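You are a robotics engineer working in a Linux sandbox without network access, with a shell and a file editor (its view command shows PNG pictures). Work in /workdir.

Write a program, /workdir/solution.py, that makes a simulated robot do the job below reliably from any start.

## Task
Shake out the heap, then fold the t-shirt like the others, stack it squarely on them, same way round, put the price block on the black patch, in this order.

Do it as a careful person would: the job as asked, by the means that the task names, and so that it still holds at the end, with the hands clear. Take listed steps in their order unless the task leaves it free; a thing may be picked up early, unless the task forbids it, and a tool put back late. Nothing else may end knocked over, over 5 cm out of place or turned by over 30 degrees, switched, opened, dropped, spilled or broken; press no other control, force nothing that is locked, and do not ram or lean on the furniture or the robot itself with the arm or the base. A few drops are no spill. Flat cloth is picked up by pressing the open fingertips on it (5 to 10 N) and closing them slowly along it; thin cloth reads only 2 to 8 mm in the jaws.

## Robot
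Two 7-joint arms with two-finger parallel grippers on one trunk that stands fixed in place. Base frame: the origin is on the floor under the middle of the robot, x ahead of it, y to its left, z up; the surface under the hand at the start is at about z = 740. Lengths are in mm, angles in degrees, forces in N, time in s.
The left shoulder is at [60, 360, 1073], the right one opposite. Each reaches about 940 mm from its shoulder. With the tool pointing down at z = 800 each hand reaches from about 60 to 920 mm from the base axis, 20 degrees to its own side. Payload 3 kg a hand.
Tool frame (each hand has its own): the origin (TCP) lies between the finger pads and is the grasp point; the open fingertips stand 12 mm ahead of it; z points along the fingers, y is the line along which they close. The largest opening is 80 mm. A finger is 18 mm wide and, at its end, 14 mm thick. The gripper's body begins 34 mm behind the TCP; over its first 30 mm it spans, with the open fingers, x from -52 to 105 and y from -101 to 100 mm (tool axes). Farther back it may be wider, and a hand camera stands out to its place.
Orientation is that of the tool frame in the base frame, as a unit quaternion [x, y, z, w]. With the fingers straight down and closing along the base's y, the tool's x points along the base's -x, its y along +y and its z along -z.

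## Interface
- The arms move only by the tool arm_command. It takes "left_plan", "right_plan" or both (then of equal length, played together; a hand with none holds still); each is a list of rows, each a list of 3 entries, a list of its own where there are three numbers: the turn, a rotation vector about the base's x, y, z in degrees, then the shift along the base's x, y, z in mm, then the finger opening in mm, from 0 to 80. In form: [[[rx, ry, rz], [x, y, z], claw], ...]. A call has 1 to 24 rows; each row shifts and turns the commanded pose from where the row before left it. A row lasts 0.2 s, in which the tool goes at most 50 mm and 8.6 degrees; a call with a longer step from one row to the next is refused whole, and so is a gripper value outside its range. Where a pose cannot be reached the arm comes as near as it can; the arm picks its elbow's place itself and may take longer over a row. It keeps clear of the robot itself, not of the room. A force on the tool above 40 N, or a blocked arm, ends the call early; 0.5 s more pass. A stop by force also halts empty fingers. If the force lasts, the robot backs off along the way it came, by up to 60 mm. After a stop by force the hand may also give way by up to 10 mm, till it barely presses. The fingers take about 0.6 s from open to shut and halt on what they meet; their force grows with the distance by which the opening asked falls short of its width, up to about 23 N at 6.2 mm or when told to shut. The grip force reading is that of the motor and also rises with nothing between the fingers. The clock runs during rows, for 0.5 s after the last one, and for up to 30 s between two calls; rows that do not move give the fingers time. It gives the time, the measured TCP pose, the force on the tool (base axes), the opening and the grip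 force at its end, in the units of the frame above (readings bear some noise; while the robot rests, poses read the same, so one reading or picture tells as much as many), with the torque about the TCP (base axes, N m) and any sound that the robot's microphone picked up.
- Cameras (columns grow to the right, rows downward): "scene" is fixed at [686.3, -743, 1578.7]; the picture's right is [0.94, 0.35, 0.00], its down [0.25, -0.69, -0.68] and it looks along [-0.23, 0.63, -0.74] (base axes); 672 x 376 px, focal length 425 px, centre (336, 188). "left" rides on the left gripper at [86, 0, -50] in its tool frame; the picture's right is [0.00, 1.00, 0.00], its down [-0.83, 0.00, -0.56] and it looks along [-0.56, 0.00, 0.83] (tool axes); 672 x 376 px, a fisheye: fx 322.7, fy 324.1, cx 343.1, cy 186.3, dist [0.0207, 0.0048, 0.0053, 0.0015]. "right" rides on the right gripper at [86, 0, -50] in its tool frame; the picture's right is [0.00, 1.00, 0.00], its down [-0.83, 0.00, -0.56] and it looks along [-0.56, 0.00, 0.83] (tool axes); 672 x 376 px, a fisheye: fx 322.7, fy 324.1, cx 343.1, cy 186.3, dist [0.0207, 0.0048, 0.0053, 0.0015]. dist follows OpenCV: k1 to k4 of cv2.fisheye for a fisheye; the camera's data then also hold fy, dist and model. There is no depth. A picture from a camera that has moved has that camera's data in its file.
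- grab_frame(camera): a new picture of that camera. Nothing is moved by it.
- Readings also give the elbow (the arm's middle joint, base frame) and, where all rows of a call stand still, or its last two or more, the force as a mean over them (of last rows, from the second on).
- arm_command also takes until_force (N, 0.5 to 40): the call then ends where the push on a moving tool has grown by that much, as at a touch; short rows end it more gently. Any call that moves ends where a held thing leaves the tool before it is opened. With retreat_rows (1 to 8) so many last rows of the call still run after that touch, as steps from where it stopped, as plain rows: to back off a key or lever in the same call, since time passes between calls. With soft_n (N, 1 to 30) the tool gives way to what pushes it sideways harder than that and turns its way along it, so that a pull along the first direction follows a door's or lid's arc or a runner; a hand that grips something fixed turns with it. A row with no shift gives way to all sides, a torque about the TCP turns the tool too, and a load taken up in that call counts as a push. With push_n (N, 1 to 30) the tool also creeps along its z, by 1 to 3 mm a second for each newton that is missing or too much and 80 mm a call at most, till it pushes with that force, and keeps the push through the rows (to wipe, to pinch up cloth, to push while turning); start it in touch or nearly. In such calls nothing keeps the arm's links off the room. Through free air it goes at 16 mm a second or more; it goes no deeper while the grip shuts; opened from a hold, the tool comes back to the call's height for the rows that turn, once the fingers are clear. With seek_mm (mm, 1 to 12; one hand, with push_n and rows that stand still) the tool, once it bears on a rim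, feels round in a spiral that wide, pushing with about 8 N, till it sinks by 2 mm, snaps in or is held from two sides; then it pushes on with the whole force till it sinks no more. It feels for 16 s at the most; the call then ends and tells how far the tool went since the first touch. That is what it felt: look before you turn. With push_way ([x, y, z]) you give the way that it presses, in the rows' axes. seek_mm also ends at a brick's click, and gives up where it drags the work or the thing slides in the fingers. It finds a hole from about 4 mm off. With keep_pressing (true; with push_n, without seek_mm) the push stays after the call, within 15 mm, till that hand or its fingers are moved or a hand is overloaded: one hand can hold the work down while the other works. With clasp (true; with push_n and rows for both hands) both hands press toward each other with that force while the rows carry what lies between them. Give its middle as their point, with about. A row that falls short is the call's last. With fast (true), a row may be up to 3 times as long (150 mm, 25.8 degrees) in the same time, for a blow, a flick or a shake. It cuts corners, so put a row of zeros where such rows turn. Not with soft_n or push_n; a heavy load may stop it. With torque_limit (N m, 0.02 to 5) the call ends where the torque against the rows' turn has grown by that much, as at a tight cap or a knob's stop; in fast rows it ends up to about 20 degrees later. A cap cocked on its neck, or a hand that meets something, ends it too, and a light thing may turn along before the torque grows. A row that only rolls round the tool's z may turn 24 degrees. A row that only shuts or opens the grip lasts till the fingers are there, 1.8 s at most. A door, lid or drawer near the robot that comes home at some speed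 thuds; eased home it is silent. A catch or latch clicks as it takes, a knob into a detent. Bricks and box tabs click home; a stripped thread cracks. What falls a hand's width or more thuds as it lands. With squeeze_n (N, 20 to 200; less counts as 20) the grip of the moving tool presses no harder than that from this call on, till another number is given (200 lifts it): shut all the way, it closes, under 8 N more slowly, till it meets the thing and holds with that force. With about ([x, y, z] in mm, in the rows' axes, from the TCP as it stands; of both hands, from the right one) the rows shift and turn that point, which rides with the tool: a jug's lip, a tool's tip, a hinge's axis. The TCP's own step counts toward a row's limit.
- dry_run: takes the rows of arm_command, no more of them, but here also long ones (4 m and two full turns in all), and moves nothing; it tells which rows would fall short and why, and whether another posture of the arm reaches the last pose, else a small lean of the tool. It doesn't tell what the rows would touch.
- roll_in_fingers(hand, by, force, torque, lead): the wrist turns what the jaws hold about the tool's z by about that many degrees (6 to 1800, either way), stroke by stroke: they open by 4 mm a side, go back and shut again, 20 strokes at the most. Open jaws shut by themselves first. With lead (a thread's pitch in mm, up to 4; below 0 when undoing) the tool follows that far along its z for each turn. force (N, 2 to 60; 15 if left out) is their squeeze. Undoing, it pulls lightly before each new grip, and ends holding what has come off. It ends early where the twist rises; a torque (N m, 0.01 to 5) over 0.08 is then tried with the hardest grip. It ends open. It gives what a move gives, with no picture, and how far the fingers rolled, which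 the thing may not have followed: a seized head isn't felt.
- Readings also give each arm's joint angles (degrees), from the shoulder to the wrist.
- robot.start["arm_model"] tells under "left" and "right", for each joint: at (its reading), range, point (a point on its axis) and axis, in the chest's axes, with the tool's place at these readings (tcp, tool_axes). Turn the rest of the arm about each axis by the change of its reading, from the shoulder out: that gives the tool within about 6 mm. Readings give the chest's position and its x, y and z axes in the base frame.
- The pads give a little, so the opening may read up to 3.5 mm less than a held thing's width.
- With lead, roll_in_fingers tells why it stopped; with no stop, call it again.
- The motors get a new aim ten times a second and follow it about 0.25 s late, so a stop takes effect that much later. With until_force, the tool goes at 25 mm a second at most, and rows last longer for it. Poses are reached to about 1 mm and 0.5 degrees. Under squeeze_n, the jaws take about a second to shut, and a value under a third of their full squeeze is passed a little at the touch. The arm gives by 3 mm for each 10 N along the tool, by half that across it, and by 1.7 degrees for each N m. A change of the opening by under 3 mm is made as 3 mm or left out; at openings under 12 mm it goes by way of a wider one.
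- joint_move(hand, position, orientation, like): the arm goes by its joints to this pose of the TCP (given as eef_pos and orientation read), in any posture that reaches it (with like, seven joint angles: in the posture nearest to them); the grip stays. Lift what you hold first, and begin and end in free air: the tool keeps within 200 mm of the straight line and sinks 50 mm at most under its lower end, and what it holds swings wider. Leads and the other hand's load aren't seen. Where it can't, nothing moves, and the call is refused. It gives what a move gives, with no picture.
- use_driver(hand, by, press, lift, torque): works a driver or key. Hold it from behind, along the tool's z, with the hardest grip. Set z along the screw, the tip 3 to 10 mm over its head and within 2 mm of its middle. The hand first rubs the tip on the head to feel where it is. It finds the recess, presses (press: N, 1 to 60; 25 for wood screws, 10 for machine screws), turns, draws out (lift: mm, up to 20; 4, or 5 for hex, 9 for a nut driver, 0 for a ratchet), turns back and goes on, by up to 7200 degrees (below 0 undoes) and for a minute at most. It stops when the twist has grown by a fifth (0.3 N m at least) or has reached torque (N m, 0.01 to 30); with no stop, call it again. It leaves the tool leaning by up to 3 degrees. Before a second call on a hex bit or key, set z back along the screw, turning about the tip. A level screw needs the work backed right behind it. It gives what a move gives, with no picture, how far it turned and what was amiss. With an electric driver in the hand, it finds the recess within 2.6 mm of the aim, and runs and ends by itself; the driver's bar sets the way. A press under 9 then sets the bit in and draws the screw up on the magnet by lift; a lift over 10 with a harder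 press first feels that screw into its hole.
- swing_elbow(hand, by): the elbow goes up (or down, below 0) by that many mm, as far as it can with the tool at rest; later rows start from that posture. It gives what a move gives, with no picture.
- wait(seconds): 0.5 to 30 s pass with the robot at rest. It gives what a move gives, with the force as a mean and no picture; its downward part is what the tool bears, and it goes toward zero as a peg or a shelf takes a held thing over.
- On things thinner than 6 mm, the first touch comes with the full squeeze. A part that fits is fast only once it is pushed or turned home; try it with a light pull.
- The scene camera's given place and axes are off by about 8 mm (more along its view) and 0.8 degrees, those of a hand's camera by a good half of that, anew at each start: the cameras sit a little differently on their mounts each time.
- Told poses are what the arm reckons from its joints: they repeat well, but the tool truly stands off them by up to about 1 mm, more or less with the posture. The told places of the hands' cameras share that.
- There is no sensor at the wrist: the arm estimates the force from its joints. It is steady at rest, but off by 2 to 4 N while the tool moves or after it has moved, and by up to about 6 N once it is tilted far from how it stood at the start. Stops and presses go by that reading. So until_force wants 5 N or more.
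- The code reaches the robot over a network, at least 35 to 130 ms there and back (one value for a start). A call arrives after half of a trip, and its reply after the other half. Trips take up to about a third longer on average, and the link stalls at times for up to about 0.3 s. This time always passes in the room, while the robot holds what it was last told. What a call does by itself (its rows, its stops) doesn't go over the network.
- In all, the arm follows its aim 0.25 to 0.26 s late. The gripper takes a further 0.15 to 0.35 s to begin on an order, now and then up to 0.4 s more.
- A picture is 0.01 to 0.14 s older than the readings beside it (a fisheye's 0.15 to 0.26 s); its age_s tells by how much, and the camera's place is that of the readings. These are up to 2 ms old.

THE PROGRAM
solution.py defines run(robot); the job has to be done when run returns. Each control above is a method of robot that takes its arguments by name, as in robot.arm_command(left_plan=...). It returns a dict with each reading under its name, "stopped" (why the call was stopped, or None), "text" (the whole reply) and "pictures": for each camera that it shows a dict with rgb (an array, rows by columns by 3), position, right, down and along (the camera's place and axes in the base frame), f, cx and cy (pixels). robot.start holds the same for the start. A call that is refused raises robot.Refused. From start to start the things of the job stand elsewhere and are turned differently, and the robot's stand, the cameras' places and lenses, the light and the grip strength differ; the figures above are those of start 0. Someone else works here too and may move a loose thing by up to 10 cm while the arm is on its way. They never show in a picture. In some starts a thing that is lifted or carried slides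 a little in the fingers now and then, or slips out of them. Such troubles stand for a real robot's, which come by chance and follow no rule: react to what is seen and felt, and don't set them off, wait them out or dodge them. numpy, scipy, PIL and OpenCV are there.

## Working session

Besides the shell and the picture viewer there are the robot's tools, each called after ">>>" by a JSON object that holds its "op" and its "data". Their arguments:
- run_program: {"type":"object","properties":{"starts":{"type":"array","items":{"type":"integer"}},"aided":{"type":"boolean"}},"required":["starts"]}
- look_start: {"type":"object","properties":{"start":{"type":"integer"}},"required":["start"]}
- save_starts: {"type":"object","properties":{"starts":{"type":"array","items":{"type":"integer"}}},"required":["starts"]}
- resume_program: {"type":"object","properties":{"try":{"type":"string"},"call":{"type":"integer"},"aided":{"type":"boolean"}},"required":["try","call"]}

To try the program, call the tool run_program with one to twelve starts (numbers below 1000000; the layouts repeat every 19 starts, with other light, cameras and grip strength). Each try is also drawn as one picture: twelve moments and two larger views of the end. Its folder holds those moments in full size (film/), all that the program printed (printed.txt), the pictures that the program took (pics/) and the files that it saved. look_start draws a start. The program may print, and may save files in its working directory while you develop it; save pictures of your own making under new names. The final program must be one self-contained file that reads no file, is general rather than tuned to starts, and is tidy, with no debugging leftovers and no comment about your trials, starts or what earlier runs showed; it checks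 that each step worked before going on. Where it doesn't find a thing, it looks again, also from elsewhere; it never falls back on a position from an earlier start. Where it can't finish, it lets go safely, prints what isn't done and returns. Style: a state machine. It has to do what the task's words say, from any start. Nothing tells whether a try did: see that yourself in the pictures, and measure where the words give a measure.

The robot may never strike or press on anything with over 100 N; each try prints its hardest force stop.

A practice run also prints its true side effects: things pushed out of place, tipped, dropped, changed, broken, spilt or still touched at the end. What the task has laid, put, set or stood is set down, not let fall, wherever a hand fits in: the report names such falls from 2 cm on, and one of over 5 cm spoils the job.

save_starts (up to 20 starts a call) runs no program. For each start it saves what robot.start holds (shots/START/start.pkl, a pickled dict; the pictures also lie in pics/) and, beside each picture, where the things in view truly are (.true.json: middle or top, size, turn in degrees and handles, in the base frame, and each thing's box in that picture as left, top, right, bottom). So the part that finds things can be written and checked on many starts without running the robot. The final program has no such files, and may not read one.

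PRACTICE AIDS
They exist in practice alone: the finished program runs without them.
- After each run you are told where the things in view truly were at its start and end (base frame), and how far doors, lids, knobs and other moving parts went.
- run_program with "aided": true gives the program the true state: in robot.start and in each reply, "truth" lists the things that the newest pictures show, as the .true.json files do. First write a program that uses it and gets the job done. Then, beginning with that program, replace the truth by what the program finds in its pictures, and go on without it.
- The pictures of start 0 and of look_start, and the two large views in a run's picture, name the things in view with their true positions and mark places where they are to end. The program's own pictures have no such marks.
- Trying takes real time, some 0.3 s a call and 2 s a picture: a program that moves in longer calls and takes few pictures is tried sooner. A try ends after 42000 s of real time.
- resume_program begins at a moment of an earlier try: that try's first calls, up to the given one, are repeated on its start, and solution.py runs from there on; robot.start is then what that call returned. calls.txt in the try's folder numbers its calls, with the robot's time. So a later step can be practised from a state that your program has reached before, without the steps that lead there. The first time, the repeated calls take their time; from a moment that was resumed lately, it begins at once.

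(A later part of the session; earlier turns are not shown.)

View /tmp/m.png

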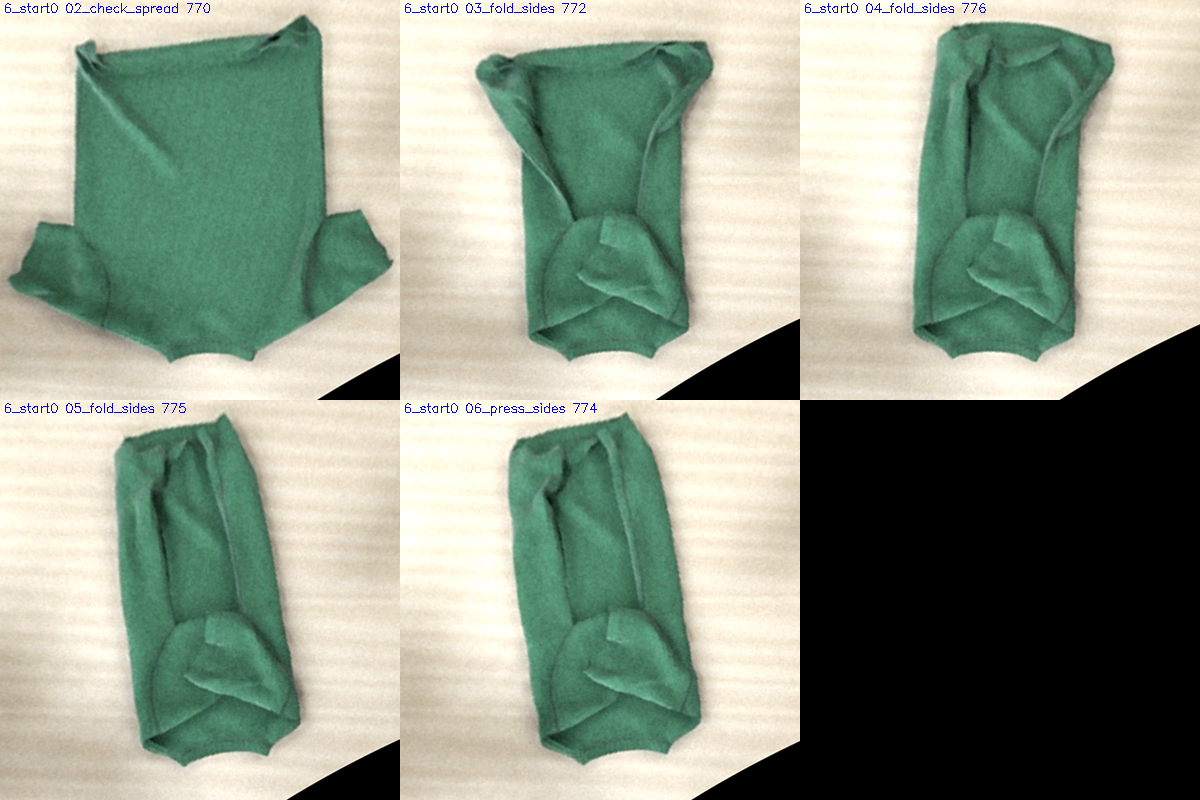

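```bash
cd /workdir && ls src dev runs | head -120 && wc -l src/*
```

```text
dev:
b.sh
base.py
e1.py
e10.py
e11.py
e12.py
e13.py
e14.py
e15.py
e16.py
e17.py
e18.py
e19.py
e2.py
e20.py
e3.py
e4.py
e5.py
e6.py
e7.py
e8.py
e9.py
fold.py
full.py
geo.py
hook.py
kin.py
layouts.pkl
lib.py
mk.sh
mont.py
res.sh
runner.py
show.sh
survey.py
unfold.py
x1.py
x2.py
x3.py
x4.py
zoom.py

runs:
002_start0
003_start0
003_start2
003_start7
004_start0
004_start11
004_start12
004_start13
004_start2
004_start7
005_start3
005_start7
006_start1
006_start10
006_start11
006_start15
006_start16
006_start17
006_start18
006_start2
006_start4
006_start5
006_start6
006_start8
007_start0
007_start11
007_start16
007_start18
007_start2
007_start8
008_start0
008_start16
008_start18
008_start2
008_start5
008_start6
008_start8
009_start0
010_start0
011_start0
012_start0
013_start0
014_start0
015_start2
016_start2
017_start2
018_start2
019_start2
020_start0
020_start15
020_start8
021_start2
022_start2
023_start19
023_start20
023_start21
023_start22
023_start23
023_start24
023_start25
023_start26
023_start27
023_start28
024_start29
024_start30
024_start31
024_start32
024_start33
024_start34
024_start35
024_start36
024_start37
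025_start25
026_start25
027_start0
027_start2
  135 src/10_head.py
  208 src/20_vision.py
  108 src/30_plan.py
  138 src/40_arms.py
  440 src/50_job.py
 1029 total
```

```bash
cd /workdir && cat src/10_head.py src/20_vision.py
```

```text
"""Shake out a t-shirt, fold it, stack it on the pile and put the price block on its patch.

The shirt is spread face down with its hem away from the robot, its sides are folded in and its
hem is brought up to the collar. Both hands then lift it by the fold and lay it, front up, on the
pile. Only one arm reaches the pile where it stands, so its board is slid between the arms for
that step and slid home again. Lengths are in mm, angles in degrees, all in the base frame.
"""
import math
from collections import namedtuple

import cv2
import numpy as np
from scipy import ndimage as ndi
from scipy.spatial.transform import Rotation

HANDS = LEFT, RIGHT = 'left', 'right'
OTHER = {LEFT: RIGHT, RIGHT: LEFT}
SIDE = {LEFT: 1, RIGHT: -1}
SHOULDER = {LEFT: np.array([60., 360., 1073.]), RIGHT: np.array([60., -360., 1073.])}
CAMERA_IN_TOOL = (86, 0, -50)
CAMERA_PITCH = 34

TABLE_Z = 740
BOARD_Z = 754
BLOCK_TOP_Z = 770
PILE_Z = 793

# Rectangles are (back, front, half width) in the frame of their thing.
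PATCH = (-35, 35, 50)
BOARD = (-45, 285, 110)             # in the frame of the patch
PILE_ON_BOARD = 165
BOARD_MIDDLE = 120
PRESS_ON_BOARD = -15
TRAIL = .09                         # its turn for each mm that it is dragged sideways by the patch
BLOCK = (-25, 25, 15)
FOLDED = (-100, 100, 90)

# The spread shirt, from its middle: (toward the hem, to the side).
_HALF_SHIRT = np.array([(195, 0), (195, 142), (-37, 142), (-29, 178), (-95, 210), (-153, 128),
                        (-195, 50), (-182, 28), (-179, 0)], float)
SHIRT = np.vstack([_HALF_SHIRT, _HALF_SHIRT[::-1] * (1, -1)])


class Trouble(Exception):
    """A step could not be carried out."""


# ---------------------------------------------------------------- geometry

def vec(*values):
    return np.array(values, float)


def at(point, z):
    return vec(point[0], point[1], z)


def norm(v):
    return np.linalg.norm(v, axis=-1)


def unit(v):
    return v / (norm(v) + 1e-9)


def way(angle):
    return np.stack([np.cos(np.radians(angle)), np.sin(np.radians(angle))], -1)


def heading(v):
    return math.degrees(math.atan2(v[1], v[0]))


def wrap(angle, period=360):
    return (angle + period / 2) % period - period / 2


class Frame:
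    """A place and a heading on the table, or an array of them; coordinates are (ahead, left)."""

    def __init__(self, origin, angle):
        self.origin, self.angle = np.array(origin, float), angle
        self.ahead, self.left = way(angle), way(angle + 90)

    def __getitem__(self, index):
        return Frame(self.origin[index], self.angle[index])

    def point(self, ahead, left=0):
        return self.origin + np.multiply(ahead, self.ahead) + np.multiply(left, self.left)

    def points(self, local):
        return self.point(local[..., :1], local[..., 1:])

    def local(self, points):
        d = points - self.origin
        return np.stack([(d * self.ahead).sum(-1), (d * self.left).sum(-1)], -1)

    def moved(self, ahead=0, left=0, turn=0):
        return Frame(self.point(ahead, left), self.angle + turn)

    def corners(self, rect):
        return [self.point(a, side * rect[2]) for a in rect[:2] for side in (1, -1)]

    def distance(self, rect, points):
        """How far points lie outside a rectangle of this frame; below 0 inside it."""
        p = self.local(points)
        a = np.abs(p[..., 0] - (rect[0] + rect[1]) / 2) - (rect[1] - rect[0]) / 2
        b = np.abs(p[..., 1]) - rect[2]
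        return np.hypot(a.clip(0), b.clip(0)) + np.maximum(a, b).clip(None, 0)


def bounding_frame(points, near_angle):
    """The smallest rectangle round points: its frame, its length and its width."""
    centre, _, angle = cv2.minAreaRect(points.astype('f4'))
    frame = Frame(centre, near_angle + wrap(angle - near_angle, 90))
    return (frame, *np.ptp(frame.local(points), axis=0))


def span(hand, point):
    """Level distance from a hand's shoulder."""
    return norm(point[..., :2] - SHOULDER[hand][:2])


def bearing(hand, point):
    return heading(point[:2] - SHOULDER[hand][:2])


def nearer_hand(point):
    return min(HANDS, key=lambda hand: span(hand, point))


def jaw_yaw(direction, near):
    """The yaw nearest to near at which the jaws close along a direction."""
    return near + wrap(heading(direction) - 90 - near, 180)


# ---------------------------------------------------------------- vision

class Picture:
    """A hand camera's picture as lightness, greenness and yellowness against the table top."""

    def __init__(self, data):
        self.data = data
        self.position = np.array(data['position'], float)
        red, green, blue = cv2.split(np.log(cv2.GaussianBlur(data['rgb'].astype('f4'), (0, 0), .8) + 4))
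        tones = np.dstack([green, green - red, green - blue])
        middle = tones[60:260, 120:550].reshape(-1, 3)
        self.tones = (tones - np.median(middle[middle[:, 1] < .12], axis=0)).astype('f4')
        self.clear = np.zeros(green.shape, 'f4')
        self.clear[3:270, 25:-25] = self.clear[270:-3, 250:440] = 1     # free of the open fingers

    def project(self, points):
        data = self.data
        x, y, z = ((points - self.position) @ data[axis] for axis in ('right', 'down', 'along'))
        radius = np.hypot(x, y) + 1e-9
        angle = np.arctan2(radius, z)
        scale = angle * np.polyval([*data['dist'][::-1], 1], angle ** 2) / radius
        column = np.where(angle < 1.1, data['cx'] + data['f'] * scale * x, -9)
        return column.astype('f4'), (data['cy'] + data['fy'] * scale * y).astype('f4')


class TopView:
    """What a picture shows of the level plane at height z, as a map."""

    def __init__(self, picture, centre, z, half=360, step=2):
        self.picture, self.centre, self.step = picture, np.array(centre[:2], float), step
        self.size = int(2 * half / step)
        offsets = (self.size / 2 - np.arange(self.size)) * step
        self.xy = self.centre + np.dstack(np.meshgrid(offsets, offsets, indexing='ij'))
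        columns, rows = picture.project(np.dstack([self.xy, np.full(self.xy.shape[:2], z)]))
        self.seen = cv2.remap(picture.clear, columns, rows, cv2.INTER_LINEAR) > .99
        self.light, self.green, self.yellow = cv2.split(cv2.remap(picture.tones, columns, rows, cv2.INTER_LINEAR))

    def pixels(self, points):
        return (self.size / 2 - (points - self.centre) / self.step)[..., ::-1]

    def draw(self, outline):
        image = np.zeros((self.size, self.size), 'u1')
        cv2.fillPoly(image, [np.round(self.pixels(outline) * 16).astype('i4')], 1, shift=4)
        return image > 0

    def share(self, mask, frame, ahead, left):
        """The share of a rectangle, given by two ranges in a frame, that the mask covers."""
        grid = np.dstack(np.meshgrid(np.arange(*ahead, 4.), np.arange(*left, 4.)))
        index = np.round(self.pixels(frame.points(grid))).astype(int).clip(0, self.size - 1)
        return mask[index[..., 1], index[..., 0]].mean()

    def blobs(self, mask, least_area):
        labels, count = ndi.label(mask)
        areas = np.bincount(labels.ravel()) * self.step ** 2
        return [labels == i for i in range(1, count + 1) if areas[i] >= least_area]


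class Cloth:
    """The outline of the largest green shirt in a part of a top view, and its white print."""

    def __init__(self, view, within=True):
        self.view = view
        green = ndi.binary_opening((view.green > .25) & view.seen & within, np.ones((2, 2)))
        if green.sum() * view.step ** 2 < 4000:
            raise Trouble('no shirt in view')
        labels, _ = ndi.label(ndi.binary_dilation(green, iterations=8 // view.step))
        green &= labels == np.argmax(np.bincount(labels[green]))
        near = ndi.distance_transform_edt(~green) * view.step < 50
        hull = ndi.binary_fill_holes(ndi.distance_transform_edt(near) * view.step > 49)
        ring = near & ~ndi.binary_dilation(hull, iterations=12 // view.step) & view.seen
        pale = (view.yellow < min(0, np.median(view.yellow[ring])) - .04) | (view.light > np.median(view.light[ring]) + .25)
        pale &= view.light > np.median(view.light[green]) + .5
        self.print = ndi.binary_opening(hull & ~green & pale, iterations=2)
        self.mask = ndi.binary_fill_holes(ndi.binary_closing(green | self.print, iterations=2))
        self.points = view.xy[self.mask]
        self.centre = self.points.mean(0)
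        self.whole = view.seen[ndi.binary_dilation(self.mask, iterations=3)].all()

    def share(self, frame, ahead, left):
        return self.view.share(self.mask, frame, ahead, left)

    def inward(self, point):
        return unit(self.points[norm(self.points - point) < 40].mean(0) - point)

    def tip(self, direction):
        return self.points[np.argmax(self.points @ direction)]

    def corners(self, widest=.4):
        """Corners of the outline, each with the share of a disc round it that is cloth."""
        radius = 30 // self.view.step
        disc = (np.hypot(*np.mgrid[-radius:radius + 1, -radius:radius + 1]) <= radius).astype('f4')
        filled = cv2.filter2D(self.mask.astype('f4'), -1, disc / disc.sum())
        filled[~self.mask | ndi.binary_erosion(self.mask)] = 1
        found = []
        while filled.min() < widest:
            point = self.view.xy[np.unravel_index(np.argmin(filled), filled.shape)]
            found.append((point, float(filled.min())))
            filled[norm(self.view.xy - point) < 35] = 1
        return found

    def edges(self, shortest, longest):
        """Pairs of corners, each as a frame in its middle that heads out of the cloth, and its width."""
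        corners = [point for point, _ in self.corners()]
        return [(Frame((p + q) / 2, heading(q - p) - 90), norm(q - p))
                for p in corners for q in corners if shortest < norm(q - p) < longest]

    def cuff_corners(self):
        return [frame.point(0, side * width / 2) for frame, width in self.edges(58, 95) for side in (1, -1)
                if self.share(frame, (-30, -8), (8 - width / 2, width / 2 - 8)) > .95
                and self.share(frame, (10, 25), (-width / 2, width / 2)) < .05]

    def hem(self):
        """The hem's frame and width, if it lies free with both its corners."""
        def fit(edge):
            frame, half = edge[0], edge[1] / 2
            outside = (((12, 40), (-half, half)), ((-120, 0), (half + 14, half + 40)), ((-120, 0), (-half - 40, -half - 14)))
            return self.share(frame, (-150, -10), (10 - half, half - 10)) * np.prod([1 - self.share(frame, *o) for o in outside])
        best = max(self.edges(250, 315), key=fit, default=None)
        return best if best and fit(best) > .75 else None

    def fit_shirt(self):
        """The frame in which the outline of a spread shirt fits best, and how well (0 to 1)."""
        def overlap(pose):
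            drawn = self.view.draw(Frame(pose[:2], pose[2]).points(SHIRT))
            return (drawn & self.mask).sum() / (drawn | self.mask).sum()
        pose = max((vec(*self.centre, angle) for angle in range(-180, 180, 10)), key=overlap)
        steps = np.vstack([np.zeros(3), np.diag([1, 1, .4]), -np.diag([1, 1, .4])])
        for size in (8, 4, 2, 1):
            while True:
                better = max(pose + size * steps, key=overlap)
                if np.array_equal(better, pose):
                    break
                pose = better
        return Frame(pose[:2], pose[2]), overlap(pose)


def find_board(picture, near, half=360):
    """The frame of the black patch, heading toward the pile, or None."""
    view = TopView(picture, near, BOARD_Z, half)
    dark = ndi.binary_opening(view.seen & (view.light < -.45) & (np.abs(view.green) < .22) & (view.yellow < 0), iterations=2)
    for blob in view.blobs(dark, 4500):
        frame, length, width = bounding_frame(view.xy[blob], 0)
        if length > width:
            frame, length, width = frame.moved(turn=90), width, length
        if abs(length - 70) > 14 or abs(width - 100) > 14 or blob.sum() * view.step ** 2 < .85 * length * width:
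            continue
        for frame in (frame, frame.moved(turn=180)):
            if view.share(view.green > .25, frame, (100, 230), (-80, 80)) > .3:
                return Frame(view.xy[blob].mean(0), wrap(frame.angle))
    return None


def find_block(picture, near, half=360):
    """The frame of the price block, a small white thing with red writing on bare wood, or None."""
    view = TopView(picture, near, BLOCK_TOP_Z, half, step=1.5)
    wood = cv2.resize(ndi.median_filter(view.yellow[::8, ::8], 11), view.yellow.shape)
    white = ndi.binary_opening(view.seen & (view.yellow < wood - .045), iterations=3)
    for blob in view.blobs(ndi.binary_fill_holes(white), 1100):
        if blob.sum() * view.step ** 2 > 3600:
            continue
        ring = ndi.binary_dilation(blob, iterations=7) & ~ndi.binary_dilation(blob, iterations=2)
        writing = view.xy[ndi.binary_erosion(blob) & (view.green < np.percentile(view.green[blob], 75) - .11)]
        if (not view.seen[ring].all() or np.percentile(np.abs(view.green[ring] - np.median(view.green[ring])), 80) > .05
                or np.percentile(view.light[blob], 80) < np.median(view.light[ring]) + .08
                or not 60 < len(writing) * view.step ** 2 < 800):
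            continue
        frame, length, width = bounding_frame(view.xy[blob], heading(np.linalg.eigh(np.cov(writing.T))[1][:, 1]))
        if 42 < length < 75 and 24 < width < 62:
            top_only = length < 54 and width < 34
            return frame if top_only else Frame(writing.mean(0), frame.angle)
    return None


def find_table(pictures, inside):
    """The straight edges of the table top round some points on it, as (outward normal, offset)."""
    centre = inside.mean(0)
    views = [TopView(picture, centre, TABLE_Z, 800, 4) for picture in pictures]
    seen = [(ndi.binary_erosion(view.seen, iterations=3) & (view.xy[..., 0] > 195)).astype('f4') for view in views]
    slopes = []
    for view in views:
        tones = cv2.GaussianBlur(np.dstack([view.light, 2 * (view.yellow - view.green)]), (0, 0), 1)
        slopes.append(np.dstack([np.gradient(tones, axis=0), np.gradient(tones, axis=1)]))
    offsets = np.arange(-760, 760, 4.)
    grid = np.dstack(np.meshgrid(offsets, np.arange(-420, 420, 12.), indexing='ij'))

    def sides(angle):
        """The clearest edge on each of four sides. An edge shows in every picture that sees its place."""
        found = []
        for frame in (Frame(centre, angle), Frame(centre, angle + 90)):
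            where, normal = cv2.split(views[0].pixels(frame.points(grid)).astype('f4')), frame.ahead
            steps = []
            for slope, valid in zip(slopes, seen):
                slope = cv2.remap(slope, *where, cv2.INTER_LINEAR)
                step = norm(cv2.blur(slope[..., :2] * normal[0] + slope[..., 2:] * normal[1], (5, 1)))
                steps.append(np.where(cv2.remap(valid, *where, cv2.INTER_NEAREST) > 0, ndi.maximum_filter1d(step, 3, axis=0), np.inf))
            strength = (np.nan_to_num(np.min(steps, 0), posinf=0) - .015).clip(0, .05).mean(1)
            for side in (1, -1):
                beyond = np.where(side * offsets > (side * frame.local(inside)[:, 0]).max(), strength, 0)
                found.append((beyond.max(), side * normal, side * (offsets[np.argmax(beyond)] + centre @ normal)))
        return found

    def clearness(angle):
        return sum(sorted(side[0] for side in sides(angle))[-2:])
    angle = max(np.arange(0, 90, 3.), key=clearness)
    angle = max(angle + np.arange(-2, 3), key=clearness)
    return [(normal, offset) for strength, normal, offset in sides(angle) if strength > .024]
```

```bash
cd /workdir && cat src/30_plan.py src/40_arms.py
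```

```text
# ---------------------------------------------------------------- planning

def grid_of_frames(xs, ys, angles):
    x, y, angle = (values.ravel() for values in np.meshgrid(xs, ys, angles))
    return Frame(np.c_[x, y], angle.astype(float))


def least(margins):
    return np.min(np.broadcast_arrays(*margins), axis=0)


def gap(a, rect_a, b, rect_b):
    """The clearance between two rectangles."""
    return least([a.distance(rect_a, p) for p in (b.origin, *b.corners(rect_b))]
                 + [b.distance(rect_b, p) for p in a.corners(rect_a)])


def between(start, end):
    """Poses of the board on the straight way from one to another."""
    share = np.linspace(0, 1, 9)
    first, last = start.point(BOARD_MIDDLE), end.point(BOARD_MIDDLE)
    return Frame(first + share[:, None] * (last - first), start.angle + share * wrap(end.angle - start.angle)).moved(-BOARD_MIDDLE)


def pushable(board):
    """Whether the right hand reaches the middle of both long sides of the board."""
    return all(span(RIGHT, board.point(BOARD_MIDDLE + 50, side * 120)) < 740 for side in (1, -1))


class Layout:
    """Where things stand, and where there is room and reach for each step. Margins are in mm."""

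    def __init__(self, edges, home, block):
        self.edges, self.home, self.block = edges, home, block

    def on_table(self, points):
        return least([offset - points @ normal for normal, offset in self.edges] + [points[..., 0] - 250])

    def folding_margin(self, shirts):
        outline = [shirts.point(*p) for p in SHIRT if abs(p[1]) > 40]
        margins = [self.on_table(p) - 10 for p in outline]
        margins += [norm(p - self.block.origin) - 90 for p in outline + [shirts.point(80, -142)]]
        margins += [self.home.distance(BOARD, p) - 50 for p in outline]
        for hand in HANDS:
            side = SIDE[hand]
            margins += [850 - span(hand, shirts.point(190, 135 * side)), 820 - span(hand, shirts.point(185, 85 * side)),
                        span(hand, shirts.point(-150, 82 * side)) - 380]
        return least(margins)

    def sliding_margin(self, boards, packet=None):
        press = boards.point(PRESS_ON_BOARD)
        margins = [self.on_table(press) - 20, self.on_table(boards.point(PILE_ON_BOARD)) - 130,
                   span(RIGHT, press) - 250, 820 - span(RIGHT, press), gap(boards, BOARD, self.block, BLOCK) - 15]
        return least(margins + [gap(boards, BOARD, packet, FOLDED) - 15] if packet else margins)

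    def stacking_margin(self, boards, packet):
        piles = boards.moved(PILE_ON_BOARD)
        margins = [self.sliding_margin(boards, packet)]
        for hand in HANDS:
            margins += [905 - span(hand, piles.point(110, 78 * SIDE[hand])), span(hand, piles.point(-85, 78 * SIDE[hand])) - 440]
        return least(margins)

    def stands(self, start):
        """Places in reach of both hands to which the board can be slid, with the cost of each."""
        xs, ys = np.arange(350, 760, 10), np.arange(-500, 200, 10)
        if pushable(start):
            boards = grid_of_frames(xs, ys, start.angle + np.arange(0, 25, 6))
            boards = boards[boards.angle - start.angle <= np.maximum(.1 * start.local(boards.origin)[:, 1], 1)]
        else:
            boards = grid_of_frames(xs, ys, start.angle)
            boards = Frame(boards.origin, start.angle - TRAIL * start.local(boards.origin)[:, 1])
        margin = self.stacking_margin(boards, None)
        boards = boards[margin >= min(0, margin.max() - 20)]
        return boards, .03 * norm(boards.origin - start.origin) + .15 * np.abs(boards.angle - start.angle)

    def work_frame(self):
        """Where to spread the shirt: the frame heads from its middle toward its hem."""
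        shirts = grid_of_frames(np.arange(450, 760, 10), np.arange(-300, 400, 10), np.arange(-30, 31, 5))
        score = np.minimum(self.folding_margin(shirts), 30) - .2 * np.abs(shirts.angle)
        boards, cost = self.stands(self.home)

        def total(i):
            return score[i] + (np.minimum(self.stacking_margin(boards, shirts[i].moved(-95, -15)), 20) - cost).max() / 2
        return shirts[max(np.argsort(-score)[:400], key=total)]

    def route(self, start, goal, packet):
        """The board's next stop on its way to a goal, bowed ahead to pass the other things, and the way's merit."""
        if abs(self.home.left @ (goal.origin - start.origin)) < 45:
            return goal, 15
        routes = []
        for out in (0, 40, 70, 100, 140):
            for back in (0, 40, 70, 100, 140):
                first, last = (Frame(frame.origin + bow * self.home.ahead, frame.angle) for frame, bow in ((start, out), (goal, back)))
                poses, travel = between(first, last), last.point(BOARD_MIDDLE) - first.point(BOARD_MIDDLE)
                slant = wrap(heading(travel) - (start.angle + goal.angle) / 2 - 90, 180)
                merit = min(self.sliding_margin(poses, packet).min(), 15) - .03 * (out + back) - 6 * bool(out)
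                merit -= .4 * max(abs(slant) - 15, 0) * pushable(start)
                routes.append((first if out else poses[4 if norm(travel) > 250 and not pushable(start) else -1], merit))
        return max(routes, key=lambda route: route[1])

    def toward_stand(self, start, packet):
        """The board's next stop on its way to the best place for stacking this folded shirt."""
        boards, cost = self.stands(start)
        score = np.minimum(self.stacking_margin(boards, packet), 30) - cost
        routes = {i: self.route(start, boards[i], packet) for i in np.argsort(-score)[:20]}
        return routes[max(routes, key=lambda i: score[i] + routes[i][1])][0]


# ---------------------------------------------------------------- moving the arms

# The fingers point down and close across yaw; their tips lean by the level vector lean (degrees).
# What is left out stays as it is.
Pose = namedtuple('Pose', 'position yaw lean opening', defaults=(None,) * 4)
UPRIGHT = vec(0, 0)


def rotation_of(yaw, lean):
    return (Rotation.from_rotvec([lean[1], -lean[0], 0], degrees=True)
            * Rotation.from_euler('z', yaw, degrees=True) * Rotation.from_quat([0, 1, 0, 0]))


def wrist_of(position, lean):
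    return position - 207 * rotation_of(0, lean).apply([0, 0, 1])


def stretch(hand, position, lean):
    """The distance from shoulder to wrist that a pose of the tool asks for."""
    axis = rotation_of(0, lean).apply([0, 0, 1])
    wrist = wrist_of(position, lean) - SHOULDER[hand]
    along = wrist @ axis
    return math.hypot(along, norm(wrist - along * axis) - 88)


def reaching(hand, position, lean):
    """The lean, turned outward or inward no more than the arm's reach asks for."""
    change = way(bearing(hand, position)) * (1 if span(hand, position) > 500 else -1)
    leans = (lean + degrees * change for degrees in range(50))
    return next((each for each in leans if 240 < stretch(hand, position, each) < 705), lean)


def lifted(pose, by):
    return pose._replace(position=pose.position + (0, 0, by))


def upright_on(frame, ahead, left, z):
    """A pose of the right hand with level fingertips across a frame, leaning only to keep its wrist bent and in reach."""
    point = frame.point(ahead, left)
    tilts = np.arange(np.clip((span(RIGHT, point) - 560) / 14, -15, 0), 25)
    tilt = next((t for t in tilts if stretch(RIGHT, at(point, z), t * frame.ahead) < 700), 25)
    return Pose(at(point, z + abs(tilt) / 9), frame.angle, tilt * frame.ahead, 80)


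def looking(hand, target, height):
    """A pose from which the hand's camera looks down on a place, as steeply as it can."""
    yaw = bearing(hand, target)
    for slant in range(4, 60, 2):
        lean = way(yaw) * (slant + 3 - CAMERA_PITCH)
        camera = at(target - way(yaw) * height * math.tan(math.radians(slant)), TABLE_Z + height)
        position = camera - rotation_of(yaw, lean).apply(CAMERA_IN_TOOL)
        if stretch(hand, position, lean) < 690:
            break
    return Pose(position, yaw, lean, 80)


class Arms:
    """Gathers straight moves of one hand or both into rows, and runs them."""

    def __init__(self, robot):
        self.robot = robot
        self.aim = {hand: Pose(yaw=0, opening=80) for hand in HANDS}
        self.take(robot.start)

    def take(self, reading):
        """Carry on from where the hands are."""
        self.reading, self.steps = reading, []
        for hand in HANDS:
            rotation = Rotation.from_quat(reading[hand + '_orientation'])
            axis = rotation.apply([0, 0, 1])
            lean = unit(axis[:2]) * math.degrees(math.atan2(norm(axis[:2]), -axis[2]))
            turn = (rotation_of(self.aim[hand].yaw, lean).inv() * rotation).as_rotvec(degrees=True)[2]
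            self.aim[hand] = Pose(vec(*reading[hand + '_eef_pos']), self.aim[hand].yaw - turn, lean, self.aim[hand].opening)

    def position(self, hand):
        return self.aim[hand].position

    def width(self, hand):
        return self.reading[hand + '_width']

    def to(self, goals, pace=45):
        """Add a move to goals (hand: Pose), at no more than pace mm a row."""
        starts, ends, count = dict(self.aim), {}, 1
        for hand, goal in goals.items():
            end = Pose(*(old if new is None else new for old, new in zip(starts[hand], goal)))
            end = ends[hand] = end._replace(lean=reaching(hand, end.position, end.lean))
            turn = math.hypot(end.yaw - starts[hand].yaw, norm(end.lean - starts[hand].lean))
            count = max(count, math.ceil(norm(end.position - starts[hand].position) / pace), math.ceil(turn / 7.5))
        for share in np.arange(1, count + 1) / count:
            step = {}
            for hand, end in ends.items():
                before = self.aim[hand]
                now = self.aim[hand] = Pose(*(a + share * (b - a) for a, b in zip(starts[hand][:3], end)), end.opening)
                turn = rotation_of(now.yaw, now.lean) * rotation_of(before.yaw, before.lean).inv()
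                step[hand] = [turn.as_rotvec(degrees=True).tolist(), (now.position - before.position).tolist(), float(now.opening)]
            self.steps.append((step, dict(self.aim)))
        return self

    def shift(self, hands, offset, pace=45):
        return self.to({hand: Pose(self.position(hand) + offset) for hand in hands}, pace)

    def rise(self, hands, z):
        low = {hand: Pose(at(self.position(hand), z)) for hand in hands if self.position(hand)[2] < z}
        return self.to(low) if low else self

    def grip(self, hands, opening):
        return self.to({hand: Pose(opening=opening) for hand in hands})

    def go(self, **options):
        """Run the gathered moves, and check that the hands got there."""
        steps, goal = self.steps, dict(self.aim)
        for first in range(0, len(steps), 24):
            part = steps[first:first + 24]
            plans = {hand + '_plan': [step.get(hand, [[0, 0, 0], [0, 0, 0], float(aim[hand].opening)]) for step, aim in part]
                     for hand in HANDS if any(hand in step for step, _ in part)}
            if 'fall short' in self.robot.dry_run(**plans)['text']:
                self.take(self.reading)
                raise Trouble('a move is out of reach')
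            self.aim = dict(part[-1][1])
            self.take(self.robot.arm_command(**plans, **options))
            if self.reading['stopped']:
                if 'until_force' in options:
                    return
                raise Trouble(self.reading['stopped'])
        if any(norm(self.position(hand) - goal[hand].position) > 25 for hand in HANDS):
            raise Trouble('a hand did not get to its place')

    def raise_elbows(self):
        """Bring back up an elbow that has swung aside, toward the room or the other arm."""
        for hand in HANDS:
            wrist = wrist_of(self.position(hand), self.aim[hand].lean)
            if abs(Frame(SHOULDER[hand][:2], bearing(hand, wrist)).local(vec(*self.reading[hand + '_elbow'][:2]))[1]) > 70:
                self.take(self.robot.swing_elbow(hand=hand, by=200))

    def picture(self, hand):
        return Picture(self.robot.grab_frame(camera=hand)['pictures'][hand])
```

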